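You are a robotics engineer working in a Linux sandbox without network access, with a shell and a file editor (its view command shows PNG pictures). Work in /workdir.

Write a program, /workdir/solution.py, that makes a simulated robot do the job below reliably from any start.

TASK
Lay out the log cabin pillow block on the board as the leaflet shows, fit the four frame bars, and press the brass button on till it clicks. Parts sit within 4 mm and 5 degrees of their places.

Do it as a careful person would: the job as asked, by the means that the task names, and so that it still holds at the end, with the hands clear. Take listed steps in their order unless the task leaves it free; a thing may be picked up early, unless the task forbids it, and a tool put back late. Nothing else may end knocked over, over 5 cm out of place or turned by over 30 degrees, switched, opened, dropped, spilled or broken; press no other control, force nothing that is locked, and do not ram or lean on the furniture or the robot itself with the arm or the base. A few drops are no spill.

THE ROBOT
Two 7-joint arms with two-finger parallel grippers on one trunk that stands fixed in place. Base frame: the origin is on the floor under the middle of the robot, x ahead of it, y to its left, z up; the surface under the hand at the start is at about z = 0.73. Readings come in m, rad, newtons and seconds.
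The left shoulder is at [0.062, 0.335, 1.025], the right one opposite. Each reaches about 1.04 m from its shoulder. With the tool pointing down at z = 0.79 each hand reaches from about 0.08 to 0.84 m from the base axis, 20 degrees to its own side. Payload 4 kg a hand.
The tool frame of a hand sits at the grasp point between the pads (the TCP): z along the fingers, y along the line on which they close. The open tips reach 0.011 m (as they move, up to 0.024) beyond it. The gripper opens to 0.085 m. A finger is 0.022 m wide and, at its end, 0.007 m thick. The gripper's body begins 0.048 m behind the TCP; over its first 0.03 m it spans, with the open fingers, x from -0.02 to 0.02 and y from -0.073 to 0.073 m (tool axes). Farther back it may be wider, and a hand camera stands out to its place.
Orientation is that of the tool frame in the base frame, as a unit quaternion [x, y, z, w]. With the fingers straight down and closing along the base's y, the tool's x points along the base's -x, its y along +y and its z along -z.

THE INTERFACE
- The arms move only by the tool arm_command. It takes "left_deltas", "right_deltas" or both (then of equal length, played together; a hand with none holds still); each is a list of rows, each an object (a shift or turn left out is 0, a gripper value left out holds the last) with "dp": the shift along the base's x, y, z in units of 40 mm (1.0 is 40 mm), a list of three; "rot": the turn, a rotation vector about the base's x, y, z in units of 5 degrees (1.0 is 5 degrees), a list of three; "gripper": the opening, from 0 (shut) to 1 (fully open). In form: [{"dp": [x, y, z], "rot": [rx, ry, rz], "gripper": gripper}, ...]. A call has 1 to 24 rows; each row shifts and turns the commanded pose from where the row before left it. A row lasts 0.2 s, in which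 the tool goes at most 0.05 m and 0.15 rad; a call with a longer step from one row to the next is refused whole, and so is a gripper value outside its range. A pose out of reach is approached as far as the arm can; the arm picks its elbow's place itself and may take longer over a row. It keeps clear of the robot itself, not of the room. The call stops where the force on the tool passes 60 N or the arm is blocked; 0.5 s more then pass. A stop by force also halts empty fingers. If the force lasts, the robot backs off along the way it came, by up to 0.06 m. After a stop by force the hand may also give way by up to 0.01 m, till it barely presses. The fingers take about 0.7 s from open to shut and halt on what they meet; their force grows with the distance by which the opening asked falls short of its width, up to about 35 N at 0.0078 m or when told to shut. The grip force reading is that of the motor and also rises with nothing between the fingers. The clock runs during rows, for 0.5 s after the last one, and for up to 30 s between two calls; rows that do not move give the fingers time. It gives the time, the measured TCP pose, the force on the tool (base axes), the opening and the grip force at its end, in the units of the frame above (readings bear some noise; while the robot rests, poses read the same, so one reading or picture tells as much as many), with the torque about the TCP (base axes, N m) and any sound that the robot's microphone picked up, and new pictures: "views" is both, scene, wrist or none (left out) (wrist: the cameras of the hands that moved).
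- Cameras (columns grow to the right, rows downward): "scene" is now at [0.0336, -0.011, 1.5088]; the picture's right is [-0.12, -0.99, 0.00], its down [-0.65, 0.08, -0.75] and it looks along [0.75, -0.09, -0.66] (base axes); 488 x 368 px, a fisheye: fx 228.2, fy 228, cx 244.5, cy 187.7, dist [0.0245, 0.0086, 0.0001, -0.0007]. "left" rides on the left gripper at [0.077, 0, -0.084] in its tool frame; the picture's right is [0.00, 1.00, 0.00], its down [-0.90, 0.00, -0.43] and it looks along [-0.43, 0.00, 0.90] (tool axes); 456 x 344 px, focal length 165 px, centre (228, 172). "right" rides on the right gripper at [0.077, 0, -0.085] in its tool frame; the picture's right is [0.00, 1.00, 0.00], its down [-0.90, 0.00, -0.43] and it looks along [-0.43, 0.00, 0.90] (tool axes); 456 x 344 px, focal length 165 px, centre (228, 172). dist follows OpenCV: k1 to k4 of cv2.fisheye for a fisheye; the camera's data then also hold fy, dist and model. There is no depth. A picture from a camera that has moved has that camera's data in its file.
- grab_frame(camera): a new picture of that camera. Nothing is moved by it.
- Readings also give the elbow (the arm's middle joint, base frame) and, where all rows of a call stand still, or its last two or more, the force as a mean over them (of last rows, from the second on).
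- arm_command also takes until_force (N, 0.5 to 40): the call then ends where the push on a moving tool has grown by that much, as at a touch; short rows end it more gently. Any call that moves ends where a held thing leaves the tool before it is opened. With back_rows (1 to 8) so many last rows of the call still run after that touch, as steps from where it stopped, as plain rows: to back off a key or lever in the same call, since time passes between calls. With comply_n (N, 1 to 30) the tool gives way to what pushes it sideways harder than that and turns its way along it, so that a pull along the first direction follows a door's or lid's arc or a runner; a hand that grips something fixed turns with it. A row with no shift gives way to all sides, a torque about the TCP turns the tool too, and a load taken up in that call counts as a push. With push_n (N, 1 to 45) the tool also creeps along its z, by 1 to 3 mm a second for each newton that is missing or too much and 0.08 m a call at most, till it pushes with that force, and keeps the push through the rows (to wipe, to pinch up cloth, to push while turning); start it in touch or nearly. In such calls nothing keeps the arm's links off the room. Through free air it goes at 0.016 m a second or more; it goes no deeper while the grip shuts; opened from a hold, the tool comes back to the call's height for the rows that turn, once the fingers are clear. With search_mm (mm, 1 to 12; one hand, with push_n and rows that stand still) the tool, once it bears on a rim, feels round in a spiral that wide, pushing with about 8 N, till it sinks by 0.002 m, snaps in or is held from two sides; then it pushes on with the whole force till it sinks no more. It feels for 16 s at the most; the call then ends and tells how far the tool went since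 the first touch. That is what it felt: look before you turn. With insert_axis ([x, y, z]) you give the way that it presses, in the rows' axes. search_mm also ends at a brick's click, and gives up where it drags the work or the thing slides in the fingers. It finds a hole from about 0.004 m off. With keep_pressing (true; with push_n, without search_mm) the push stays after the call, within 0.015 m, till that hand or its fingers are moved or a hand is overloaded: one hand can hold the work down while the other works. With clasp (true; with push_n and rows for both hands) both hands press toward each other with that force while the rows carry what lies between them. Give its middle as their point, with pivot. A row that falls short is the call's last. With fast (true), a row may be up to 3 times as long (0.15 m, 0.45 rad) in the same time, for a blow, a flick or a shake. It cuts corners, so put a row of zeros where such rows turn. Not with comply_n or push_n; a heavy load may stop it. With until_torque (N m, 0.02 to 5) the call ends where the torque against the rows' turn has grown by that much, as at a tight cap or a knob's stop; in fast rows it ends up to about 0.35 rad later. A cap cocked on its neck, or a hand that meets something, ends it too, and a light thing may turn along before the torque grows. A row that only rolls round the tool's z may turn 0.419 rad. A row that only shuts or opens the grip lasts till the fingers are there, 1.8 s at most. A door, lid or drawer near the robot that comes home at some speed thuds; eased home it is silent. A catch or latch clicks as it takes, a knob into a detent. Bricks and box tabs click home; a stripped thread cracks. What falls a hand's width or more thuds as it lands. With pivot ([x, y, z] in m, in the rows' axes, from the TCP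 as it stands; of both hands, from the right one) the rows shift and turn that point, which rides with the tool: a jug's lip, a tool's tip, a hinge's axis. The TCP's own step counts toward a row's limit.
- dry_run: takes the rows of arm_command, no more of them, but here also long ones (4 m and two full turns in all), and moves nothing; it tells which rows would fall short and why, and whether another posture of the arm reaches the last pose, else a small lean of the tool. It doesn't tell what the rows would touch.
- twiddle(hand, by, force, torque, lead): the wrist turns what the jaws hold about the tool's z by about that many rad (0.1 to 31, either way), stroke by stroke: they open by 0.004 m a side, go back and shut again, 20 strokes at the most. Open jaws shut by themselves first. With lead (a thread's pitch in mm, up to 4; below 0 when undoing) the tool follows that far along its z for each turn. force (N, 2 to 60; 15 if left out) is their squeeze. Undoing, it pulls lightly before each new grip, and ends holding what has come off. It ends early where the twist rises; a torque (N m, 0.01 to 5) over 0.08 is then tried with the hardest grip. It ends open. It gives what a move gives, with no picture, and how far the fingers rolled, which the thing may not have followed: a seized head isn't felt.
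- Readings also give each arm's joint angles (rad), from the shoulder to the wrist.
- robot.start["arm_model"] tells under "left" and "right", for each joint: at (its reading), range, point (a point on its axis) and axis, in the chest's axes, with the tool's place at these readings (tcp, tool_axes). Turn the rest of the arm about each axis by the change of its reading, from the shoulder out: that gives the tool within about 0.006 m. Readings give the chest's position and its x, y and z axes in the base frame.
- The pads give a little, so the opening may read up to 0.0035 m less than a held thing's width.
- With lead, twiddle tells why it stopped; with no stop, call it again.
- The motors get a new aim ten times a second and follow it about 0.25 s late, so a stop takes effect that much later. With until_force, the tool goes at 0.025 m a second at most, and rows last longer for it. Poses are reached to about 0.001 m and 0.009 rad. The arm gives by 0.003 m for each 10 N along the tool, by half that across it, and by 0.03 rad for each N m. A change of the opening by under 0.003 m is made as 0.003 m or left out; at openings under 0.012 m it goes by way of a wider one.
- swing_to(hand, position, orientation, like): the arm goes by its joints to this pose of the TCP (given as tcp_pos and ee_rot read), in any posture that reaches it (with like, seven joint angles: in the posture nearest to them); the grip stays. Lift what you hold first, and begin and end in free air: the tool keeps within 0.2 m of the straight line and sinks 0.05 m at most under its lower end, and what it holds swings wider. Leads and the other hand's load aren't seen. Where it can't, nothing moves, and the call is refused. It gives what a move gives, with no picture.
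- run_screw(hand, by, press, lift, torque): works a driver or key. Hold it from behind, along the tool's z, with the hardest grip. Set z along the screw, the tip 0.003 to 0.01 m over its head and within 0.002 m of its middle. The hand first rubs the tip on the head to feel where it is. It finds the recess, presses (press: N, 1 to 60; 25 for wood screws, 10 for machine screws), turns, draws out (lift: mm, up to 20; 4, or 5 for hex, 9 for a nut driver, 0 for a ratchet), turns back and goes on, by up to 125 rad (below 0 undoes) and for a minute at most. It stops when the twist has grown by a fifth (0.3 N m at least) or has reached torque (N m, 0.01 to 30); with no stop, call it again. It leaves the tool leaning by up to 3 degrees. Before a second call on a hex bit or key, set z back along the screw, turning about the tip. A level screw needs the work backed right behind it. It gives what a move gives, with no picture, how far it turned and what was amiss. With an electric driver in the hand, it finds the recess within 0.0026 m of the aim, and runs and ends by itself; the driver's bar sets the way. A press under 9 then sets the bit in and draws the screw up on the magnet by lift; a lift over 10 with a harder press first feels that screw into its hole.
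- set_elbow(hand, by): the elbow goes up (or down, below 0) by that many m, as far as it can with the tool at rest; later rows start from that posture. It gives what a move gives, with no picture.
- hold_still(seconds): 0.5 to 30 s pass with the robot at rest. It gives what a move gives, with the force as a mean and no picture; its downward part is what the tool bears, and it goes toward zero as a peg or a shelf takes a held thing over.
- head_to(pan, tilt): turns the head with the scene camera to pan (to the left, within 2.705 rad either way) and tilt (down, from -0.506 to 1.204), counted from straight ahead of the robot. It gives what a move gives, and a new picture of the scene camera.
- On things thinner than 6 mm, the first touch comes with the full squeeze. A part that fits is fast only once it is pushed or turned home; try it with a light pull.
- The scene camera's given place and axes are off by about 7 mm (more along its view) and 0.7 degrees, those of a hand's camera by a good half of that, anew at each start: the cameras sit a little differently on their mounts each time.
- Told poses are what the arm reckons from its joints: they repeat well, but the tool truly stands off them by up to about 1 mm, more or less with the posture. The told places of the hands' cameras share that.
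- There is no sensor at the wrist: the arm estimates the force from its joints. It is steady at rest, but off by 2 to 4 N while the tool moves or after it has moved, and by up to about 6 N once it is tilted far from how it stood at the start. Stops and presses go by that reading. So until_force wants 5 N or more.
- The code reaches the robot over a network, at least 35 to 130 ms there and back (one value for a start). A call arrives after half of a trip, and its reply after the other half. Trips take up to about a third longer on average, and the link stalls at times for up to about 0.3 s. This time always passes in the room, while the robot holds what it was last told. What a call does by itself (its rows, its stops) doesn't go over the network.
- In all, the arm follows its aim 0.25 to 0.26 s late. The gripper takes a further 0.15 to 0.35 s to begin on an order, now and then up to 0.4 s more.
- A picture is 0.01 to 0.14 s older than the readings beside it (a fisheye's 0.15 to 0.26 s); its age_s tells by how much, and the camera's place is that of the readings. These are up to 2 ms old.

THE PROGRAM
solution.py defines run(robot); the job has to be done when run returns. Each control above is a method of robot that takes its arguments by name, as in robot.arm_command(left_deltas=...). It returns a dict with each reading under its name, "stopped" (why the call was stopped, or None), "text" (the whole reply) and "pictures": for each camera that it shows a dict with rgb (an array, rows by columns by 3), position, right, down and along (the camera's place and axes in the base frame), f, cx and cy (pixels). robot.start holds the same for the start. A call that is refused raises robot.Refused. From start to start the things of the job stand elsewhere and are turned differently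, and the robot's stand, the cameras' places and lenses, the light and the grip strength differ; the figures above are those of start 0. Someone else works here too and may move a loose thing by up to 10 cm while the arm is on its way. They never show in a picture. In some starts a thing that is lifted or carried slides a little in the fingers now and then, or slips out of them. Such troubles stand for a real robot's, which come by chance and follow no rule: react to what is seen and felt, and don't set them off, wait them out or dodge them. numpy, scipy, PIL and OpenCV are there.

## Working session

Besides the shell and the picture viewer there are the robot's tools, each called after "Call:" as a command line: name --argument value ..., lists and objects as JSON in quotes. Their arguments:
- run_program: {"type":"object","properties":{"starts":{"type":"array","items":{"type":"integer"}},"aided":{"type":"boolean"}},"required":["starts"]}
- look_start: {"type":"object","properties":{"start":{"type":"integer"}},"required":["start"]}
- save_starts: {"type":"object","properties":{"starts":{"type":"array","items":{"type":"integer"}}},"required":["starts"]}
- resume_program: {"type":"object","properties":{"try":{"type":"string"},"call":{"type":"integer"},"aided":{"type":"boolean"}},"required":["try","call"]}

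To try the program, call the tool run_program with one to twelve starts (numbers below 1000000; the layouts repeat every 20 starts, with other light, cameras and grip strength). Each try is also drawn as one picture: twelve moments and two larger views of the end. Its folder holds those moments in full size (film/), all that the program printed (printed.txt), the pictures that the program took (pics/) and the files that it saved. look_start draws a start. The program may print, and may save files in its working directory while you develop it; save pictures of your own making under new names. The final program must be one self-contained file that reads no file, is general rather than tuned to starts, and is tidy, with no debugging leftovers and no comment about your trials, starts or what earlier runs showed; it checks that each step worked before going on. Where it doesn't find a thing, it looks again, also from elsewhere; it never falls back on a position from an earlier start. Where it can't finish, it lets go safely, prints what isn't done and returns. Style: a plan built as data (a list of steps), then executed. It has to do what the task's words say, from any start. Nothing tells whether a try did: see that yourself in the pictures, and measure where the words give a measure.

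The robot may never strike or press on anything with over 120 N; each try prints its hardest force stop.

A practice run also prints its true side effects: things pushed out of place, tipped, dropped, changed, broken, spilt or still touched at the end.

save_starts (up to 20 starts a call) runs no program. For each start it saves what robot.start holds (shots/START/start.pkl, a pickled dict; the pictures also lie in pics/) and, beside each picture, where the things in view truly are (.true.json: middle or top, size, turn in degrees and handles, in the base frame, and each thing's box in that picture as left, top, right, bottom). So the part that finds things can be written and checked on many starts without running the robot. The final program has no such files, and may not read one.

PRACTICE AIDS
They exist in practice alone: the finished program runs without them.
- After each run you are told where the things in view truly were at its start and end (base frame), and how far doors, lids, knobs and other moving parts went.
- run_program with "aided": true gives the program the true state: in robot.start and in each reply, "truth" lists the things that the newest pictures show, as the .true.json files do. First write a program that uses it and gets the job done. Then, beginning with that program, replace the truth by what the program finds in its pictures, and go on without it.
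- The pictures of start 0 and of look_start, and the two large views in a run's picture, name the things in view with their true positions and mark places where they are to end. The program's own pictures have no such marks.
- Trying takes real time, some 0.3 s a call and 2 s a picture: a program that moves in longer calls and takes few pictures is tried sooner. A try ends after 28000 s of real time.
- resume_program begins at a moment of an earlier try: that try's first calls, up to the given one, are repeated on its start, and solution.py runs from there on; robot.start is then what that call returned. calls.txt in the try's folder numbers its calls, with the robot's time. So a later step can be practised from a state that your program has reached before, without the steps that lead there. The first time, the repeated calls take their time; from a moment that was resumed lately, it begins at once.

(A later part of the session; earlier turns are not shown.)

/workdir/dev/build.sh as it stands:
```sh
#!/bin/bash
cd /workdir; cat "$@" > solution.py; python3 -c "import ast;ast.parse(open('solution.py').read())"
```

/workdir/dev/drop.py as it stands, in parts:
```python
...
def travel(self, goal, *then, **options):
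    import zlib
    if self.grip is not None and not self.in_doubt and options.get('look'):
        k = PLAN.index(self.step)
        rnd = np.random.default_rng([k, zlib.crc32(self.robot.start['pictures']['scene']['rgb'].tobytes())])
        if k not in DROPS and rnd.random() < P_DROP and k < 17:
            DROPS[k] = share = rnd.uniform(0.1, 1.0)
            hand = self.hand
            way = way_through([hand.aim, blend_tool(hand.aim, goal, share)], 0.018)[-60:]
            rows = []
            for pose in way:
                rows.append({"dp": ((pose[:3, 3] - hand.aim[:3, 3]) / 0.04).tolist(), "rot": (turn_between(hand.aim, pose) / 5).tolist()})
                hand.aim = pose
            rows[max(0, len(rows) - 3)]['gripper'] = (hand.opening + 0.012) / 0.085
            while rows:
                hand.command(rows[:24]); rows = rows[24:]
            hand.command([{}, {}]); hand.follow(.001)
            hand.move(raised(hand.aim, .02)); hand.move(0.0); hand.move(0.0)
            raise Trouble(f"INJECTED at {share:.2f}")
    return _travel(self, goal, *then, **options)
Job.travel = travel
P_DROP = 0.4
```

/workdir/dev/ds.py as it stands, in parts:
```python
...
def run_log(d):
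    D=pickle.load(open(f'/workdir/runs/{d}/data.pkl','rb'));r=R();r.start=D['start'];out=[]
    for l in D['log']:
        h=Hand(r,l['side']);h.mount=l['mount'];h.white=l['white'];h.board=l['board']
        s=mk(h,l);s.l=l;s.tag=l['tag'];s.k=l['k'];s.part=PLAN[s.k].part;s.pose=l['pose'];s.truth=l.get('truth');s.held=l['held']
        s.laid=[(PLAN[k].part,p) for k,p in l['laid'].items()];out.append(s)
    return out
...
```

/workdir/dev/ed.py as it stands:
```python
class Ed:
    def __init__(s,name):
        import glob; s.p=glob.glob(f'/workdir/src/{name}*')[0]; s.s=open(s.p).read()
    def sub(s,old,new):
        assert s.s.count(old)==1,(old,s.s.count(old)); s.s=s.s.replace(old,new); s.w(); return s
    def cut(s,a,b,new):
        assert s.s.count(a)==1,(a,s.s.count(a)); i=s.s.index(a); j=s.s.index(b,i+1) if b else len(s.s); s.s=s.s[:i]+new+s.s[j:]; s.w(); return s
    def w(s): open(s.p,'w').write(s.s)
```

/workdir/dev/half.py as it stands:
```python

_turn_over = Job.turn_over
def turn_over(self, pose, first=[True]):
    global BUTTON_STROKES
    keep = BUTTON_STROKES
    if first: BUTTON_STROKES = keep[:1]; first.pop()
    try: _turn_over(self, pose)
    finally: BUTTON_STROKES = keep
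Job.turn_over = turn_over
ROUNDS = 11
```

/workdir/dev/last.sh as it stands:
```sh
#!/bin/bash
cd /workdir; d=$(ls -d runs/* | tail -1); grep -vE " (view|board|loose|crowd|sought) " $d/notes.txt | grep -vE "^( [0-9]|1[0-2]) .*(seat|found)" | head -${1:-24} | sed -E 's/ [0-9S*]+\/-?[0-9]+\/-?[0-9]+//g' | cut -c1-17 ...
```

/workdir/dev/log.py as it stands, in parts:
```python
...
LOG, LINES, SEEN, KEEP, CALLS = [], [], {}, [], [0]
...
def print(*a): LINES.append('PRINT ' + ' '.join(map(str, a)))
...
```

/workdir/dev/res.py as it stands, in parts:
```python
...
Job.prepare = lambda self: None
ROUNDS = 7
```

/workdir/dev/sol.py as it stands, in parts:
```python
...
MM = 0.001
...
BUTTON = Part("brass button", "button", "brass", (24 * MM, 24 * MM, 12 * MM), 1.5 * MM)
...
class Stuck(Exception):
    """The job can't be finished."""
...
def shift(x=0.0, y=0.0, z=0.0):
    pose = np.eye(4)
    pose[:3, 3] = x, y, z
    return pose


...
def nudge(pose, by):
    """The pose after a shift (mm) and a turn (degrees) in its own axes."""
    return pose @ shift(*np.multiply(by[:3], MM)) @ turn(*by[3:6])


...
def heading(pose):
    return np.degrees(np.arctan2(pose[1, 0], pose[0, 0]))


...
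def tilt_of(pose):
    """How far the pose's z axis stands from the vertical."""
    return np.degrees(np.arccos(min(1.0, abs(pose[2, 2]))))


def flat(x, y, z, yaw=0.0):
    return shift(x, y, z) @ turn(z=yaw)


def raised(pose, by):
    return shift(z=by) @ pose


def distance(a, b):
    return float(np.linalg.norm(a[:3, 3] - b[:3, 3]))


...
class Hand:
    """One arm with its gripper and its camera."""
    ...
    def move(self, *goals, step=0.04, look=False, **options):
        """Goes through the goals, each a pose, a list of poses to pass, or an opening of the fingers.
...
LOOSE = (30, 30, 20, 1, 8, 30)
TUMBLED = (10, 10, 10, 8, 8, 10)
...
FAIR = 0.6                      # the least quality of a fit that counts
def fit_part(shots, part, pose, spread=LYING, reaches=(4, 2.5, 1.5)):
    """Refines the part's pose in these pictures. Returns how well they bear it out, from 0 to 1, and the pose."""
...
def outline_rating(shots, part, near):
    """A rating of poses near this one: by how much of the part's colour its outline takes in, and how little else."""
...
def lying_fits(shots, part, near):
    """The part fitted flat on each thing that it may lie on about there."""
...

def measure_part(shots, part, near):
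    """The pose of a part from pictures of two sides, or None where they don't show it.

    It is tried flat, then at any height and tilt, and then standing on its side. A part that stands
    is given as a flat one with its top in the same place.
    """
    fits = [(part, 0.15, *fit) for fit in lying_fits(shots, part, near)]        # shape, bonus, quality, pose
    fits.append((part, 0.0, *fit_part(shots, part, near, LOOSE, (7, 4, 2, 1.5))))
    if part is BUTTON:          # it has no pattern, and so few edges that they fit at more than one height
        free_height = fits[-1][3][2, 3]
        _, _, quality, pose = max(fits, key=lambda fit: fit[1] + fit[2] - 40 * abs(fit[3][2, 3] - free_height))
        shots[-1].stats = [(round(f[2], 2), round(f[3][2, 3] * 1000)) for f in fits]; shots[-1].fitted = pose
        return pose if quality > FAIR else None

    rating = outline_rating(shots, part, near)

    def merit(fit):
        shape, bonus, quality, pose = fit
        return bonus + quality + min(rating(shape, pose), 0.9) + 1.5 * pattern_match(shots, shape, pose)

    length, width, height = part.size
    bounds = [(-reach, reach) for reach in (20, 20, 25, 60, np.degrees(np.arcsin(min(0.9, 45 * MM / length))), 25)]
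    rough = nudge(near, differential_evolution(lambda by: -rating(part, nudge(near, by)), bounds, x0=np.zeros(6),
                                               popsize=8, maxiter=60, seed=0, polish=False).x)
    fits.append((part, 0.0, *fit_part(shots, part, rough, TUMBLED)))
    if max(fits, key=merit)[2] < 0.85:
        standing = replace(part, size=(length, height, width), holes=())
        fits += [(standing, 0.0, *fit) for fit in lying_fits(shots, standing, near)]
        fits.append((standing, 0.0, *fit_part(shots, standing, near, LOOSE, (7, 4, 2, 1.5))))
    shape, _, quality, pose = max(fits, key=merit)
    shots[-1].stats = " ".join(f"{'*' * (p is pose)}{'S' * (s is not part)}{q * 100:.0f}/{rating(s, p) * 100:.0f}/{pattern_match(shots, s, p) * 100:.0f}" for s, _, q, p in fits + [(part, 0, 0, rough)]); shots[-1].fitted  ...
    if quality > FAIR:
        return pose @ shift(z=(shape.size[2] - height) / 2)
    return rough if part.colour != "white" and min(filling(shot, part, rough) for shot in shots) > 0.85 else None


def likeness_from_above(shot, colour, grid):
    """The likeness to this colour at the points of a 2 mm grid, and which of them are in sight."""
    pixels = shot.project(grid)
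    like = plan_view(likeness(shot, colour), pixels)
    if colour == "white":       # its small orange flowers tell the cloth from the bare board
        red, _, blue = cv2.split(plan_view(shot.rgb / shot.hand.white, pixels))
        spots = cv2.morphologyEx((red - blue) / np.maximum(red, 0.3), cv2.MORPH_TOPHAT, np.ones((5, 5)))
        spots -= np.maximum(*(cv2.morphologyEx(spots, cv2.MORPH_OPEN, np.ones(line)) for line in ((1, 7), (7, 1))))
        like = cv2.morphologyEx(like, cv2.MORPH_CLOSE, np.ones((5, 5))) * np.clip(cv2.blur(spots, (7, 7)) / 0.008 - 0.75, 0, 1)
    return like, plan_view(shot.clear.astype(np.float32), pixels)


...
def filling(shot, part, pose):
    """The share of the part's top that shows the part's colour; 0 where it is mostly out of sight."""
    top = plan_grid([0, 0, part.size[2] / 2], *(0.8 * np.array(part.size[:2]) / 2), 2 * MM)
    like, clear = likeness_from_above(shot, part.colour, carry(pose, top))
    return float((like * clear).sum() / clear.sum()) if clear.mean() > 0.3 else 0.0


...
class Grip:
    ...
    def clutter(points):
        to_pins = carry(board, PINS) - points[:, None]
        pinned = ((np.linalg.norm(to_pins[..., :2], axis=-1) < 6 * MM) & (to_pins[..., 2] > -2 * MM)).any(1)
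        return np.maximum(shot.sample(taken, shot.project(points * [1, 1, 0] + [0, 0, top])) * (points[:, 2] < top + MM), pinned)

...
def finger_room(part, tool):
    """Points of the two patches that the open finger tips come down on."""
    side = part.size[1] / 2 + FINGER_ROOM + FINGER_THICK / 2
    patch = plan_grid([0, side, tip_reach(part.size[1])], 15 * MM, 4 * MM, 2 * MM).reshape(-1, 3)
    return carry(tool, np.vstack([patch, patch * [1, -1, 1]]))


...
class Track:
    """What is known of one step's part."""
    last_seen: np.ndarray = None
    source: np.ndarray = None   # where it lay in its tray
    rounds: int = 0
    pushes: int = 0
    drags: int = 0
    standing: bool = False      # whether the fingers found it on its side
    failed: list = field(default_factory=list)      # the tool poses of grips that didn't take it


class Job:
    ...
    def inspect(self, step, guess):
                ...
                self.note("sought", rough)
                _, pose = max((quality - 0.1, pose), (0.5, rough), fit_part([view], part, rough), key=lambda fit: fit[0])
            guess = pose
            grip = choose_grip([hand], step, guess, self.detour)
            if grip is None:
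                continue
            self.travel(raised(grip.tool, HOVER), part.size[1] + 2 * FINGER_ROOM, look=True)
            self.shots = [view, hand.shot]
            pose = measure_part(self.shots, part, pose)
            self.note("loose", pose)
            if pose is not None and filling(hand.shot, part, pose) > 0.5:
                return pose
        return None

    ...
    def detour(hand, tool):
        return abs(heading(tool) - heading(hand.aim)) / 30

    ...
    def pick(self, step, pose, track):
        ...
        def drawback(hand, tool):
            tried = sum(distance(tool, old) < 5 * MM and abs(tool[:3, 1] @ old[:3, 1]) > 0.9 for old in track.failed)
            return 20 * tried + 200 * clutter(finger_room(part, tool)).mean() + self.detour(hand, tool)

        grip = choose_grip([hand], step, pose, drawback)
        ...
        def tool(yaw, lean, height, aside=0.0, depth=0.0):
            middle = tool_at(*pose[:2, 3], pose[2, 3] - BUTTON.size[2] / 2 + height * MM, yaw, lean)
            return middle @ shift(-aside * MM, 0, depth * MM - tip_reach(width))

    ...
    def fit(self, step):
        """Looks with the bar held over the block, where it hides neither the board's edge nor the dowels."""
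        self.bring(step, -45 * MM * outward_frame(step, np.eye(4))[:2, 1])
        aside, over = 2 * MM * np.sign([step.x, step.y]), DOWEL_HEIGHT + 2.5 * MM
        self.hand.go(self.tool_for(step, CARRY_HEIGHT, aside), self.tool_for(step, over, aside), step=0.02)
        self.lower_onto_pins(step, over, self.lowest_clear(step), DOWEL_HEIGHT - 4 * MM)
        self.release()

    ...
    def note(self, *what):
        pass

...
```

```bash
cd /workdir/dev && python3 - <<'E'
from ed import Ed
e=Ed('60')
e.cut('def measure_part(','    rating = outline_rating(shots, part, near)\n\n    def merit','''def best_rated(rating, shape, near, reaches):
    """The pose of this shape that is rated highest, within these reaches along and about the axes of `near`."""
    search = differential_evolution(lambda by: -rating(shape, nudge(near, by)), [(-reach, reach) for reach in reaches],
                                    x0=np.zeros(6), popsize=8, maxiter=60, seed=0, polish=False)
    return nudge(near, search.x)


def measure_button(shots, near):
    """As measure_part. The button has no pattern, and so few edges that they fit at more than one height."""
    free = fit_part(shots, BUTTON, near, LOOSE, (7, 4, 2, 1.5))
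    fits = [(0.15, *fit) for fit in lying_fits(shots, BUTTON, near)] + [(0.0, *free)]
    _, quality, pose = max(fits, key=lambda fit: fit[0] + fit[1] - 40 * abs(fit[2][2, 3] - free[1][2, 3]))
    shots[-1].stats = [(round(f[1], 2), round(f[2][2, 3] * 1000)) for f in fits]; shots[-1].fitted = pose
    if min(filling(shot, BUTTON, pose) for shot in shots) < 0.75:
        rating = outline_rating(shots, BUTTON, near)
        face, wheel = (replace(BUTTON, size=np.multiply(size, MM), rounding=0.0) for size in ((20, 20, 2), (20, 12, 6)))
        on_rim = best_rated(rating, wheel, flat(*near[:2, 3], near[2, 3] + 10 * MM), (20, 20, 28, 0, 0, 90))
        if rating(wheel, on_rim) > max(0.15, rating(face, raised(pose, 5 * MM)) + 0.08):
            return raised(on_rim, 6 * MM), True
    return pose if quality > FAIR else None, False


def measure_part(shots, part, near):
    """The pose of a part from pictures of two sides, or None where they don't show it; and whether it is on its side.

    It is tried flat, then at any height and tilt, and then standing on its side. A part that stands
    is given as a flat one with its top in the same place.
    """
    if part is BUTTON:
        return measure_button(shots, near)
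''')
e.cut('''    length, width, height = part.size
    bounds =''','''    if max(fits, key=merit)[2] < 0.85''','''    length, width, height = part.size
    rough = best_rated(rating, part, near, (20, 20, 25, 60, np.degrees(np.arcsin(min(0.9, 45 * MM / length))), 25))
    fits = [(part, 0.15, *fit) for fit in lying_fits(shots, part, near)]        # shape, bonus, quality, pose
    fits.append((part, 0.0, *fit_part(shots, part, near, LOOSE, (7, 4, 2, 1.5))))
    fits.append((part, 0.0, *fit_part(shots, part, rough, TUMBLED)))
''')
e.cut('''        return pose @ shift(z=(shape.size[2] - height) / 2)''','def likeness_from_above','''        return pose @ shift(z=(shape.size[2] - height) / 2), shape is not part
    return rough if part.colour != "white" and min(filling(shot, part, rough) for shot in shots) > 0.85 else None, False


''')
e=Ed('80')
e.sub('''            pose = measure_part(self.shots, part, pose)
            self.note("loose", pose)
            if pose is not None and filling(hand.shot, part, pose) > 0.5:
''','''            pose, standing = measure_part(self.shots, part, pose)
            self.note("loose" , pose)
            if pose is not None and filling(hand.shot, part, pose) > (0.25 if standing else 0.5):
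                self.tracks[step].standing |= standing
''')
e.sub("# whether the fingers found it on its side","# whether it has been seen or felt to be on its side")
e.sub('''            return 20 * tried + 200 * clutter(finger_room(part, tool)).mean() + self.detour(hand, tool)
''','''            askew = track.standing and abs(tool[:3, 1] @ pose[:3, 1]) < 0.9
            return 20 * tried + 100 * askew + 200 * clutter(finger_room(part, tool)).mean() + self.detour(hand, tool)
''')
E
cat ../src/[0-8]*.py > sol.py; python3 - <<'E'
from ds import *
for d in ['023_start13','028_start213','033_start213','034_start213']:
    S=run_log(d);o=[]
    for i,s in enumerate(S):
        if s.k==17 and s.tag=='loose' and s.pose is not None and len(o)<15:
            v=S[i-1];near=v.pose if v.pose is not None and distance(v.pose,s.pose)<0.03 else s.pose
            p,st=measure_part([v,s],BUTTON,flat(*near[:3,3]))
            o.append(f"{i}:{'S'*st}{None if p is None else (round(p[2,3]*1000),round(heading(p)),round(filling(s,BUTTON,p),2))}")
    print(d,*o)
E
cd .. && dev/build.sh src/[0-9]*.py dev/log.py dev/res.py dev/half.py
```

```text
023_start13 100:(743, 0, 0.82) 105:(743, 0, 0.85) 109:(764, 0, 0.98)
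028_start213 148:(743, 0, 0.88) 151:(745, 1, 0.82) 154:(743, 0, 0.86) 157:(743, 0, 0.89) 160:(743, 0, 0.87) 163:(743, 0, 0.9) 166:(743, 0, 0.86) 169:(743, 0, 0.87) 172:(746, 0, 0.87) 175:(743, 0, 0.9) 178:(746, 0, 0.87) 181:(747, -3, 0.85) 184:(745, 0, 0.87) 187:(745, -1, 0.88) 190:(743, 0, 0.9)
033_start213 1:(743, 0, 0.9) 3:S(752, 32, 0.62) 5:S(757, -2, 0.33)
034_start213 1:(743, 0, 0.9) 3:S(753, 27, 0.63) 6:S(754, 33, 0.6) 9:S(753, 41, 0.5) 13:S(779, 77, 0.42) 15:S(779, 77, 0.42) 17:S(779, -89, 0.51) 20:S(775, 79, 0.49) 22:S(774, 80, 0.51) 24:S(776, 82, 0.48) 26:S(776, 78, 0.5) 28:S(774, 83, 0.48) 30:S(775, 85, 0.47) 32:S(753, 87, 0.56) 35:S(754, -59, 0.36)
```

Call:
resume_program --try "028_start213" --call 435

```text
start 213: the program ran to its end; ended at 1192 s after 55 calls; force stops 0; side effects: none; picture: runs/035_start213/film.png
truly, at the start (base frame, m): patchwork board middle [0.347, 0.098, 0.748], turned -92.0 degrees; middle patch middle [0.269, -0.105, 0.745], turned -90.0 degrees; short calico strip middle [0.423, 0.293, 0.745], turned -87.0 degrees; long calico strip middle [0.259, 0.477, 0.745], turned -87.0 degrees; short calico strip middle [0.26, -0.22, 0.745], turned -90.0 degrees; long calico strip middle [0.416, -0.124, 0.745], turned -90.0 degrees; short calico strip middle [0.318, 0.316, 0.745], turned -87.0 degrees; long calico strip middle [0.312, 0.455, 0.745], turned -87.0 degrees; short calico strip middle [0.416, -0.263, 0.745], turned -90.0 degrees; long calico strip middle [0.312, -0.25, 0.745], turned -90.0 degrees; short calico strip middle [0.265, 0.339, 0.745], turned -87.0 degrees; long calico strip middle [0.417, 0.433, 0.745], turned -87.0 degrees; short calico strip middle [0.364, -0.23, 0.745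], turned -90.0 degrees; long calico strip middle [0.367, 0.394, 0.745], turned -87.0 degrees; frame bar middle [0.471, 0.399, 0.746], turned -87.0 degrees; frame bar middle [0.468, -0.2, 0.746], turned -90.0 degrees
truly, at the end (base frame, m): patchwork board middle [0.415, 0.082, 0.748], turned -92.0 degrees; middle patch middle [0.415, 0.082, 0.75], turned -92.0 degrees; short calico strip middle [0.413, 0.046, 0.75], turned -2.0 degrees; long calico strip middle [0.377, 0.071, 0.75], turned -92.0 degrees; short calico strip middle [0.403, 0.12, 0.75], turned 178.0 degrees; long calico strip middle [0.451, 0.081, 0.75], turned -92.0 degrees; short calico strip middle [0.412, 0.02, 0.75], turned -2.0 degrees; long calico strip middle [0.351, 0.072, 0.75], turned -92.0 degrees; short calico strip middle [0.404, 0.146, 0.75], turned 178.0 degrees; long calico strip middle [0.477, 0.08, 0.75], turned -92.0 degrees; short calico strip middle [0.411, -0.007, 0.75], turned 178.0 degrees; long calico strip middle [0.325, 0.073, 0.75], turned -92.0 degrees; short calico strip middle [0.405, 0.172, 0.75], turned 178.0 degrees; long calico strip middle [0.503, 0.079, 0.75], turned -92.0 degrees; frame bar middle [0.302, 0.077, 0.751], turned -92.0 degrees; frame bar middle [0.421, -0.031, 0.751], turned 178.0 degrees
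['PRINT All done.'] troubles 0 moved 0
```

```bash
/workdir/dev/last.sh 30 | cut -c1-110
```

```text
17 r t1086 c2 found  [317.4, -100.5, 742.7] yaw 15.9 pitch -0.0 [((0.64), 736), ((0.99), 743), ((0.55), 759), 
17 r t1093 c6 shut   [0.3, 0.5, -0.7] [-0.0, -0.1, -0.4] ('None', [0.2, 0.0, -1.9], 0.0241)
17 r t1103 c14 yaw -60 None ('None', [-1.0, -1.3, -1.6], 0.0329)
17 r t1114 c17 shut   [-1.0, 0.3, 0.5] [0.1, 0.1, -0.1] ('None', [0.3, -0.5, -0.7], 0.0234)
17 r t1121 c18 turned [-0.3, -0.2, -1.0] [-0.0, 0.1, -0.1] ('None', [1.8, 1.6, -1.5], 0.0304)
17 r t1132 c22 found  [351.8, -208.6, 753.2] yaw 30.7 pitch 0.0 [((0.61), 736), ((0.94), 743), ((0.64), 759), 
17 r t1140 c26 shut   [0.6, -0.9, -1.0] [-0.1, 0.2, -0.1] ('None', [0.2, 0.6, -0.4], 0.0119)
17 r t1145 c32 stood  [0.7, -1.4, -10.2] [-0.0, 0.1, -0.2] ('stopped in row 6 (righ', [0.5, 0.7, 0.4], 0.0119)
17 r t1148 c33 rolled [-0.5, -0.0, 0.3] [0.1, 0.2, -0.2] ('None', [2.2, -0.8, -2.5], 0.0119)
17 r t1159 c37 found  [347.0, -206.7, 742.7] yaw 0.1 pitch 0.0 [((0.87), 736), ((1.0), 743), ((0.62), 759), ((
17 r t1164 c40 shut   [-0.3, 0.2, -0.8] [0.2, 0.1, -0.3] ('None', [0.8, 2.3, -0.8], 0.0231)
17 r t1170 c42 held   [-0.3, -0.0, -0.3] [-0.0, -0.9, -0.0] ((1.0), 0.99) #6
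17 r t1173 c45 low    [1.0, -0.4, 2.0] [-0.1, -0.1, -0.0] ('None', [2.9, -0.3, -0.1], 0.0231)
17 r t1180 c50 touch  [0.0, 0.0, 1.8] [0.0, 0.0, 0.0] ('stopped in row 8 (righ', [0.3, -0.4, -0.1], 0.0)
   c52 HEARD snap STOP None
17 r t1185 c52 press  [0.0, 0.0, 0.2] [0.0, 0.0, 0.0] ('None', [-2.6, -5.3, 18.8], 0.0)
   c53 DRIFT right [-0.4, -0.0, -13.3] [0.0, -0.1, -0.0]
PRINT All done.
```

```bash
cd /workdir/dev && grep -E "^ 8 " ../runs/027_start211/notes.txt | grep -E "found|TROUBLE" | head -3 | cut -c1-90; C=$(grep -E "^ 8 .*TROUBLE" ../runs/027_start211/notes.txt | head -1 | sed -E 's/.* c([0-9]+) .*/\1/'); echo $C; grep -E "^ 8 " ../runs/027_start211/notes.txt | grep -E " loose " | sed -n 2p | cut -c1-60
```

```text
 8 r t458 c197 found  [362.5, -287.3, 745.1] yaw 88.8 pitch -0.0 55/89/36 *95/95/95 39/77/
 8 r t473 c206 TROUBLE INJECTED at 0.97 None ('None', [1.4, 1.2, 1.0], 0.0)
 8 r t486 c211 found  [513.7, 5.1, 766.1] yaw 89.1 pitch -0.0 38/35/11 *62/14/30 57/23/9 5
206
 8 r t480 c209 loose  None *39/34/15 30/20/30 57/21/16 0/28/
```

```bash
cd /workdir/dev && python3 mkresume.py 027_start211 206 "self.tracks[PLAN[8]].last_seen = flat(0.515, 0.02, 0.75, 90); self.in_doubt = True; globals()['PLAN'] = PLAN[:9]" && sed -i 's/^ROUNDS = 7/ROUNDS = 14/' res.py && cd .. && dev/build.sh src/[0-9]*.py dev/log.py dev/res.py
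```

```text
(no output)
```

Call:
resume_program --try "027_start211" --call 206

```text
start 211: the program ran to its end; ended at 792 s after 176 calls; force stops 0; side effects: none; picture: runs/036_start211/film.png
truly, at the start (base frame, m): patchwork board middle [0.46, 0.05, 0.748], turned -90.0 degrees; middle patch middle [0.322, -0.142, 0.745], turned -91.0 degrees; short calico strip middle [0.469, 0.236, 0.745], turned -91.0 degrees; long calico strip middle [0.316, 0.43, 0.745], turned -91.0 degrees; short calico strip middle [0.311, -0.256, 0.745], turned -91.0 degrees; long calico strip middle [0.469, -0.163, 0.745], turned -91.0 degrees; short calico strip middle [0.366, 0.265, 0.745], turned -91.0 degrees; long calico strip middle [0.368, 0.404, 0.745], turned -91.0 degrees; short calico strip middle [0.467, -0.302, 0.745], turned -91.0 degrees; long calico strip middle [0.363, -0.287, 0.745], turned -91.0 degrees; short calico strip middle [0.314, 0.292, 0.745], turned -91.0 degrees; long calico strip middle [0.472, 0.376, 0.745], turned -91.0 degrees; short calico strip middle [0.415, -0.268, 0.745], turned -91.0 degrees; long calico strip middle [0.428, 0.314, 0.745], turned 88.0 degrees; frame bar middle [0.523, 0.338, 0.746], turned -91.0 degrees; frame bar middle [0.52, -0.24, 0.746], turned -91.0 degrees
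truly, at the end (base frame, m): patchwork board middle [0.46, 0.05, 0.748], turned -90.0 degrees; middle patch middle [0.46, 0.05, 0.75], turned -90.0 degrees; short calico strip middle [0.46, 0.013, 0.75], turned 0.0 degrees; long calico strip middle [0.423, 0.037, 0.75], turned -90.0 degrees; short calico strip middle [0.447, 0.086, 0.75], turned 180.0 degrees; long calico strip middle [0.496, 0.05, 0.75], turned -90.0 degrees; short calico strip middle [0.46, -0.014, 0.75], turned 0.0 degrees; long calico strip middle [0.397, 0.037, 0.75], turned -90.0 degrees; short calico strip middle [0.446, 0.114, 0.75], turned 180.0 degrees; long calico strip middle [0.373, -0.288, 0.745], turned -91.0 degrees; short calico strip middle [0.314, 0.292, 0.745], turned -91.0 degrees; long calico strip middle [0.472, 0.376, 0.745], turned -91.0 degrees; short calico strip middle [0.415, -0.268, 0.745], turned -91.0 degrees; long calico strip middle [0.428, 0.314, 0.745], turned 88.0 degrees; frame bar middle [0.523, 0.338, 0.746], turned -91.0 degrees; frame bar middle [0.52, -0.24, 0.746], turned -91.0 degrees
['PRINT Not done: long blue strip'] troubles 1 moved 0
```

```bash
cd /workdir; d=$(ls -d runs/* | tail -1); grep -E "^ 8 |TROUBLE|HEARD" $d/notes.txt | grep -vE " (view|board|loose|crowd|sought) " | head -30 | sed -E 's/ [0-9S*]+\/-?[0-9]+\/-?[0-9]+//g' | cut -c1-130
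```

```text
 8 r t479 c2 found  [520.5, 7.0, 760.3] yaw 89.3 pitch 0.2 #1
 8 r t479 c2 seat   [43.1, -2.2, 10.2] [0.0, 0.2, -0.6] ((0.85), (539.0)) #1
 8 r t484 c5 shut   [0.0, -0.2, -0.1] [0.4, 0.2, -0.0] ('None', [0.2, -1.1, 0.2], 0.0159)
 8 r t494 c11 stood  [-0.1, 0.1, -10.0] [0.2, 0.2, -0.1] ('stopped in row 6 (righ', [1.4, -1.5, 0.2], 0.0159)
 8 r t496 c12 rolled [0.4, -0.1, -0.6] [0.3, 0.1, -0.3] ('None', [0.9, -0.3, 3.2], 0.0159)
 8 r t506 c16 found  [356.8, -286.7, 755.0] yaw 88.8 pitch -0.0 #3
 8 r t511 c19 shut   [0.6, 0.5, 0.1] [0.2, -0.0, -0.3] ('None', [1.3, 1.1, 1.2], 0.0159)
 8 r t517 c25 stood  [0.4, 0.8, -9.9] [0.2, -0.0, -0.2] ('stopped in row 6 (righ', [1.0, -1.1, -0.5], 0.0159)
 8 r t519 c26 rolled [-0.0, 1.1, -0.6] [0.0, 0.1, -0.2] ('None', [-0.7, -0.4, 2.0], 0.0159)
 8 r t529 c30 found  [356.8, -287.1, 755.0] yaw 88.5 pitch -0.0 #5
 8 r t534 c33 shut   [-0.1, 0.1, -0.2] [0.3, -0.0, -0.0] ('None', [2.2, -0.1, 1.8], 0.0159)
 8 r t539 c39 stood  [-0.1, 0.5, -9.9] [0.3, -0.0, -0.2] ('stopped in row 6 (righ', [0.2, -0.8, 1.0], 0.0159)
 8 r t542 c40 rolled [-0.4, 0.1, -0.7] [0.4, 0.4, -0.2] ('None', [-0.1, 1.0, 1.1], 0.0159)
 8 r t552 c44 found  [356.7, -287.5, 755.0] yaw 88.4 pitch -0.0 #7
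 8 r t557 c47 shut   [-0.3, 0.4, 0.3] [0.4, 0.1, -0.1] ('None', [1.8, -1.4, 1.6], 0.0159)
 8 r t562 c53 stood  [-0.6, 1.0, -10.1] [0.4, 0.1, -0.3] ('stopped in row 6 (righ', [1.2, 1.2, 2.1], 0.0159)
 8 r t564 c54 rolled [-0.3, -0.4, 0.2] [0.1, 0.2, -0.1] ('None', [-0.1, 1.0, -0.5], 0.0159)
 8 r t575 c58 found  [356.7, -286.8, 755.5] yaw 88.5 pitch -0.4 #9
 8 r t580 c61 shut   [-0.8, -0.7, -0.1] [0.3, 0.1, -0.0] ('None', [1.5, -0.9, 0.7], 0.0159)
   c65 HEARD None STOP stopped in row 1 (right hand): the held thing left the tool; the commanded pose is now the measured one
 8 r t583 c65 TROUBLE the right arm stopped: stopped in row 1 (right hand): the held thing left the tool; the commanded pose is no
 8 r t589 c67 found  [351.4, -287.7, 755.1] yaw 88.9 pitch -0.0 #11
 8 r t594 c70 shut   [-0.2, -0.3, 0.2] [-0.2, 0.0, -0.4] ('None', [2.0, -0.3, 1.1], 0.0159)
 8 r t599 c76 stood  [0.1, 0.0, -10.1] [0.4, 0.2, -0.4] ('stopped in row 5 (righ', [0.0, -0.4, 3.3], 0.0159)
 8 r t601 c77 rolled [-0.3, -0.3, 0.3] [0.2, 0.4, -0.2] ('None', [0.2, -0.8, 2.7], 0.0159)
 8 r t611 c81 found  [356.2, -287.2, 755.3] yaw 88.8 pitch -0.1 #13
 8 r t617 c84 shut   [-0.6, -0.3, -0.1] [0.2, 0.2, -0.4] ('None', [0.0, -1.4, 1.1], 0.0159)
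 8 r t622 c90 stood  [-0.5, 0.3, -10.4] [0.3, 0.2, -0.4] ('stopped in row 6 (righ', [2.6, -0.5, 0.5], 0.0159)
 8 r t624 c91 rolled [-0.6, -0.8, 0.2] [0.4, 0.4, -0.2] ('None', [0.9, -1.2, 1.0], 0.0159)
 8 r t634 c95 found  [356.1, -287.7, 755.0] yaw 88.5 pitch -0.0 #15
```

```bash
cd /workdir/dev && cat > probe.py <<'E'

_command = Hand.command
def command(self, rows, **options):
    job = JOB[0]
    if not getattr(job, 'probing', False): return _command(self, rows, **options)
    for row in rows:
        _command(self, [row], views='wrist')
        t = [t for t in self.reply['truth'] if t['size'][0] == 0.152 and 'long' in t['name']]
        LINES.append(f"PROBE tilt {tilt_of(self.pose):.0f} tcp {np.round(self.pose[[0,2],3]*1000)} open {self.opening} " + (f"{t[0]['centre']} {t[0]['tilt']}" if t else ''))
Hand.command = command
JOB = []
_set_down = Job.set_down
def set_down(self, tool):
    _set_down(self, tool); self.probing = True
Job.set_down = set_down
_roll = Job.roll_over
def roll_over(self, step):
    _roll(self, step); self.probing = False; raise Stuck('probe')
Job.roll_over = roll_over
_init2 = Job.__init__
def init2(self, robot): _init2(self, robot); JOB.append(self)
Job.__init__ = init2
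E
cd .. && dev/build.sh src/[0-9]*.py dev/log.py dev/res.py dev/probe.py
```

```text
(no output)
```

Call:
resume_program --try "027_start211" --call 206 --aided true

```text
start 211: the program ran to its end; ended at 516 s after 36 calls; force stops 0; side effects: none; picture: runs/037_start211/film.png
truly, at the start (base frame, m): patchwork board middle [0.46, 0.05, 0.748], turned -90.0 degrees; middle patch middle [0.322, -0.142, 0.745], turned -91.0 degrees; short calico strip middle [0.469, 0.236, 0.745], turned -91.0 degrees; long calico strip middle [0.316, 0.43, 0.745], turned -91.0 degrees; short calico strip middle [0.311, -0.256, 0.745], turned -91.0 degrees; long calico strip middle [0.469, -0.163, 0.745], turned -91.0 degrees; short calico strip middle [0.366, 0.265, 0.745], turned -91.0 degrees; long calico strip middle [0.368, 0.404, 0.745], turned -91.0 degrees; short calico strip middle [0.467, -0.302, 0.745], turned -91.0 degrees; long calico strip middle [0.363, -0.287, 0.745], turned -91.0 degrees; short calico strip middle [0.314, 0.292, 0.745], turned -91.0 degrees; long calico strip middle [0.472, 0.376, 0.745], turned -91.0 degrees; short calico strip middle [0.415, -0.268, 0.745], turned -91.0 degrees; long calico strip middle [0.428, 0.314, 0.745], turned 88.0 degrees; frame bar middle [0.523, 0.338, 0.746], turned -91.0 degrees; frame bar middle [0.52, -0.24, 0.746], turned -91.0 degrees
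truly, at the end (base frame, m): patchwork board middle [0.46, 0.05, 0.748], turned -90.0 degrees; middle patch middle [0.46, 0.05, 0.75], turned -90.0 degrees; short calico strip middle [0.46, 0.013, 0.75], turned 0.0 degrees; long calico strip middle [0.423, 0.037, 0.75], turned -90.0 degrees; short calico strip middle [0.447, 0.086, 0.75], turned 180.0 degrees; long calico strip middle [0.496, 0.05, 0.75], turned -90.0 degrees; short calico strip middle [0.46, -0.014, 0.75], turned 0.0 degrees; long calico strip middle [0.397, 0.037, 0.75], turned -90.0 degrees; short calico strip middle [0.446, 0.114, 0.75], turned 180.0 degrees; long calico strip middle [0.357, -0.286, 0.75], turned -91.0 degrees; short calico strip middle [0.314, 0.292, 0.745], turned -91.0 degrees; long calico strip middle [0.472, 0.376, 0.745], turned -91.0 degrees; short calico strip middle [0.415, -0.268, 0.745], turned -91.0 degrees; long calico strip middle [0.428, 0.314, 0.745], turned 88.0 degrees; frame bar middle [0.523, 0.338, 0.746], turned -91.0 degrees; frame bar middle [0.52, -0.24, 0.746], turned -91.0 degrees
['PRINT Not done: long blue strip'] troubles 0 moved 0
```

```bash
cd /workdir; d=$(ls -d runs/* | tail -1); grep PROBE $d/notes.txt | head -22
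```

```text
PROBE tilt 0 tcp [353. 780.] open 0.0159 [0.354, -0.287, 0.752] 89
PROBE tilt 7 tcp [358. 781.] open 0.0159 [0.355, -0.287, 0.753] 96
PROBE tilt 13 tcp [362. 781.] open 0.0159 [0.356, -0.287, 0.753] 102
PROBE tilt 20 tcp [367. 781.] open 0.0159 [0.358, -0.287, 0.754] 109
PROBE tilt 26 tcp [371. 781.] open 0.0159 [0.359, -0.287, 0.755] 115
PROBE tilt 32 tcp [376. 779.] open 0.0159 [0.361, -0.287, 0.755] 122
PROBE tilt 39 tcp [381. 777.] open 0.0159 [0.363, -0.287, 0.755] 128
PROBE tilt 42 tcp [383. 776.] open 0.0159 [0.364, -0.287, 0.754] 132
PROBE tilt 42 tcp [382. 776.] open 0.022 [0.357, -0.286, 0.75] 90
PROBE tilt 42 tcp [385. 777.] open 0.022 [0.357, -0.286, 0.75] 90
PROBE tilt 42 tcp [388. 781.] open 0.022 [0.357, -0.286, 0.75] 90
PROBE tilt 42 tcp [391. 785.] open 0.022 [0.357, -0.286, 0.75] 90
PROBE tilt 42 tcp [395. 788.] open 0.022 [0.357, -0.286, 0.75] 90
PROBE tilt 42 tcp [398. 792.] open 0.022 [0.357, -0.286, 0.75] 90
PROBE tilt 42 tcp [400. 794.] open 0.022 [0.357, -0.286, 0.75] 90
PROBE tilt 42 tcp [399. 813.] open 0.022 [0.357, -0.286, 0.75] 90
PROBE tilt 40 tcp [396. 834.] open 0.022 [0.357, -0.286, 0.75] 90
PROBE tilt 34 tcp [390. 835.] open 0.022 [0.357, -0.286, 0.75] 90
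PROBE tilt 28 tcp [383. 836.] open 0.022 [0.357, -0.286, 0.75] 90
PROBE tilt 22 tcp [376. 836.] open 0.022 [0.357, -0.286, 0.75] 90
PROBE tilt 16 tcp [370. 837.] open 0.022 [0.357, -0.286, 0.75] 90
PROBE tilt 9 tcp [363. 838.] open 0.022 [0.357, -0.286, 0.75] 90
```

```bash
cd /workdir/dev && python3 - <<'E'
from ed import Ed
e=Ed('80')
e.sub('''        self.note("rolled"''','''        hand.move(raised(hand.aim, -5 * MM), step=MM, until_force=6)      # off the floor, it would swing back
        self.note("rolled"''')
E
cd .. && dev/build.sh src/[0-9]*.py dev/log.py dev/res.py
```

```text
(no output)
```

Call:
resume_program --try "027_start211" --call 206

```text
start 211: the program ran to its end; ended at 598 s after 49 calls; force stops 0; side effects: none; picture: runs/038_start211/film.png
truly, at the start (base frame, m): patchwork board middle [0.46, 0.05, 0.748], turned -90.0 degrees; middle patch middle [0.322, -0.142, 0.745], turned -91.0 degrees; short calico strip middle [0.469, 0.236, 0.745], turned -91.0 degrees; long calico strip middle [0.316, 0.43, 0.745], turned -91.0 degrees; short calico strip middle [0.311, -0.256, 0.745], turned -91.0 degrees; long calico strip middle [0.469, -0.163, 0.745], turned -91.0 degrees; short calico strip middle [0.366, 0.265, 0.745], turned -91.0 degrees; long calico strip middle [0.368, 0.404, 0.745], turned -91.0 degrees; short calico strip middle [0.467, -0.302, 0.745], turned -91.0 degrees; long calico strip middle [0.363, -0.287, 0.745], turned -91.0 degrees; short calico strip middle [0.314, 0.292, 0.745], turned -91.0 degrees; long calico strip middle [0.472, 0.376, 0.745], turned -91.0 degrees; short calico strip middle [0.415, -0.268, 0.745], turned -91.0 degrees; long calico strip middle [0.428, 0.314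, 0.745], turned 88.0 degrees; frame bar middle [0.523, 0.338, 0.746], turned -91.0 degrees; frame bar middle [0.52, -0.24, 0.746], turned -91.0 degrees
truly, at the end (base frame, m): patchwork board middle [0.46, 0.05, 0.748], turned -90.0 degrees; middle patch middle [0.46, 0.05, 0.75], turned -90.0 degrees; short calico strip middle [0.46, 0.013, 0.75], turned 0.0 degrees; long calico strip middle [0.423, 0.037, 0.75], turned -90.0 degrees; short calico strip middle [0.447, 0.086, 0.75], turned 180.0 degrees; long calico strip middle [0.496, 0.05, 0.75], turned -90.0 degrees; short calico strip middle [0.459, -0.014, 0.75], turned 0.0 degrees; long calico strip middle [0.397, 0.037, 0.75], turned -90.0 degrees; short calico strip middle [0.446, 0.114, 0.75], turned 180.0 degrees; long calico strip middle [0.522, 0.05, 0.75], turned -90.0 degrees; short calico strip middle [0.314, 0.292, 0.745], turned -91.0 degrees; long calico strip middle [0.472, 0.376, 0.745], turned -91.0 degrees; short calico strip middle [0.415, -0.268, 0.745], turned -91.0 degrees; long calico strip middle [0.428, 0.314, 0.745], turned 88.0 degrees; frame bar middle [0.523, 0.338, 0.746], turned -91.0 degrees; frame bar middle [0.52, -0.24, 0.746], turned -91.0 degrees
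['PRINT All done.'] troubles 0 moved 0
```

```bash
cd /workdir; d=$(ls -d runs/* | tail -1); grep -E "^ 8 |TROUBLE|HEARD" $d/notes.txt | grep -vE " (view|board|loose|crowd|sought) " | head -12 | sed -E 's/ [0-9S*]+\/-?[0-9]+\/-?[0-9]+//g' | cut -c1-130; cd dev; cat ../src/[0-8]*.py > sol.py; python3 mkresume.py 028_start210 548 && cd .. && dev/build.sh src/[0-9]*.py dev/log.py dev/res.py
```

```text
 8 r t479 c2 found  [520.5, 7.1, 760.4] yaw 89.4 pitch 0.3 #1
 8 r t479 c2 seat   [43.0, -2.2, 10.3] [0.0, 0.3, -0.5] ((0.83), (526.0)) #1
 8 r t484 c5 shut   [-0.2, -0.1, 0.1] [0.3, 0.2, 0.0] ('None', [1.7, -1.2, 1.4], 0.0159)
 8 r t494 c11 stood  [-0.1, 1.6, -10.3] [0.2, 0.1, -0.1] ('stopped in row 6 (righ', [1.4, -2.8, 0.0], 0.0159)
 8 r t498 c13 rolled [0.9, 2.0, 3.6] [0.4, -0.0, -0.2] ('None', [1.7, 1.7, 4.5], 0.0159)
 8 r t508 c17 found  [373.9, -286.7, 745.1] yaw 88.8 pitch -0.0 #3
 8 r t553 c28 found  [373.7, -287.0, 745.1] yaw 88.8 pitch -0.0 #14
 8 r t558 c31 shut   [0.3, -1.7, 0.3] [0.2, 0.1, -0.1] ('None', [2.5, -1.1, 2.9], 0.0255)
 8 r t565 c33 held   [0.5, 0.1, -0.3] [-0.0, 0.8, -0.2] ((1.0), 0.98) #15
 8 r t568 c35 low    [1.0, 0.5, 0.0] [0.3, 0.0, 0.1] ('None', [1.3, -0.6, 1.1], 0.0255)
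 8 r t576 c39 found  [521.8, 51.5, 750.1] yaw 89.8 pitch -0.0 #17
 8 r t576 c39 seat   [-1.6, -0.8, 0.0] [-0.0, -0.0, -0.0] ((0.82), (501.0)) #17
```

Call:
resume_program --try "028_start210" --call 548

```text
start 210: the program ran to its end; ended at 1537 s after 82 calls; force stops 0; side effects: none; picture: runs/039_start210/film.png
truly, at the start (base frame, m): patchwork board middle [0.615, 0.007, 0.748], turned -93.0 degrees; middle patch middle [0.495, -0.211, 0.745], turned -104.0 degrees; short calico strip middle [0.616, 0.197, 0.745], turned -90.0 degrees; long calico strip middle [0.46, 0.388, 0.745], turned -90.0 degrees; short calico strip middle [0.465, -0.307, 0.745], turned -90.0 degrees; long calico strip middle [0.62, -0.209, 0.745], turned -90.0 degrees; short calico strip middle [0.512, 0.224, 0.745], turned -90.0 degrees; long calico strip middle [0.512, 0.363, 0.745], turned -90.0 degrees; short calico strip middle [0.621, -0.348, 0.745], turned -90.0 degrees; long calico strip middle [0.517, -0.336, 0.745], turned -90.0 degrees; short calico strip middle [0.46, 0.25, 0.745], turned -90.0 degrees; long calico strip middle [0.616, 0.337, 0.745], turned -90.0 degrees; short calico strip middle [0.569, -0.316, 0.745], turned -90.0 degrees; long calico strip middle [0.564, 0.3, 0.745], turned -90.0 degrees; frame bar middle [0.668, 0.3, 0.746], turned -90.0 degrees; frame bar middle [0.672, -0.285, 0.746], turned -90.0 degrees
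truly, at the end (base frame, m): 
['PRINT All done.'] troubles 1 moved 0
```

```bash
/workdir/dev/last.sh 8 | cut -c1-130
```

```text
16 r t1349 c2 found  [711.3, -210.3, 751.9] yaw 63.3 pitch 0.4 #1
16 r t1354 c5 shut   [0.6, -0.5, 0.0] [-0.0, -0.1, -0.0] ('None', [0.4, -0.5, 0.6], 0.018)
PRINT frame bar: the frame bar stands on its side
16 r t1355 c6 TROUBLE the frame bar stands on its side None ('None', [-0.1, 0.0, -2.5], 0.018)
16 r t1368 c14 found  [711.7, -211.3, 751.9] yaw 63.1 pitch 1.6 #3
16 r t1373 c17 shut   [-0.3, -0.5, -0.1] [-0.1, -0.3, -0.0] ('None', [-0.8, 0.0, -0.6], 0.018)
16 r t1381 c23 stood  [-0.3, 0.4, -2.6] [-0.1, -0.1, 0.1] ('None', [-2.1, 0.3, 4.6], 0.018)
16 r t1386 c25 rolled [0.0, -0.4, 0.4] [-0.3, -0.1, 0.2] ('stopped in row 6 (righ', [-1.6, -2.6, -1.0], 0.018)
```

```bash
cd /workdir; ls runs/039_start210/film | tail -5; tail -5 runs/039_start210/notes.txt | cut -c1-120; python3 -c "
import cv2
im=cv2.imread('runs/039_start210/film.png');cv2.imwrite('dev/t.png',im[400:])"
```

```text
07_1488s.png
08_1488s.png
09_1488s.png
10_1537s.png
11_1537s.png
17 r t1522 c76 touch  [0.0, 0.0, 1.6] [0.0, 0.0, 0.0] ('stopped in row 9 (righ', [0.3, -1.2, -0.4], 0.0)
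   c79 HEARD snap STOP None
17 r t1530 c79 press  [0.0, 0.0, 0.3] [0.0, 0.0, 0.0] ('None', [-10.2, -7.9, 27.6], 0.0)
   c80 DRIFT right [0.0, 0.3, -21.6] [0.0, 0.2, -0.1]
PRINT All done.
```

View /workdir/dev/t.png

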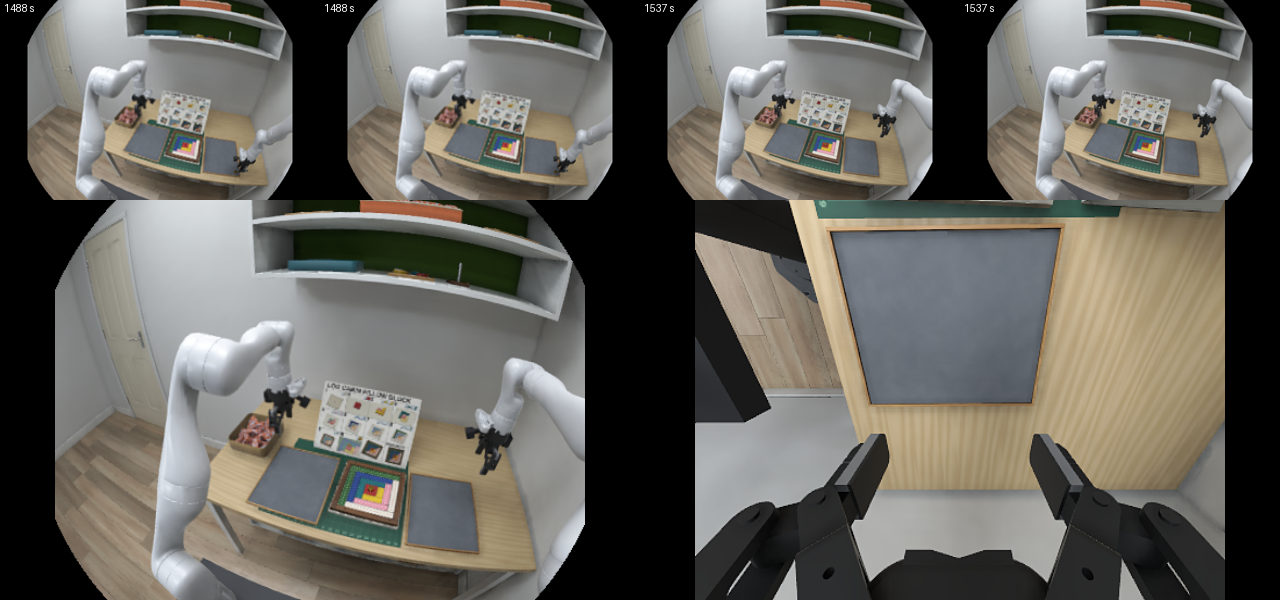

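```bash
cd /workdir && sed -i 's/rnd.random() < P_DROP and k < 17/rnd.random() < (P_DROP if k < 17 else 0.9)/; s/^P_DROP = 0.4/P_DROP = 0.3/' dev/drop.py && dev/build.sh src/[0-9]*.py dev/log.py dev/drop.py
```

```text
(no output)
```

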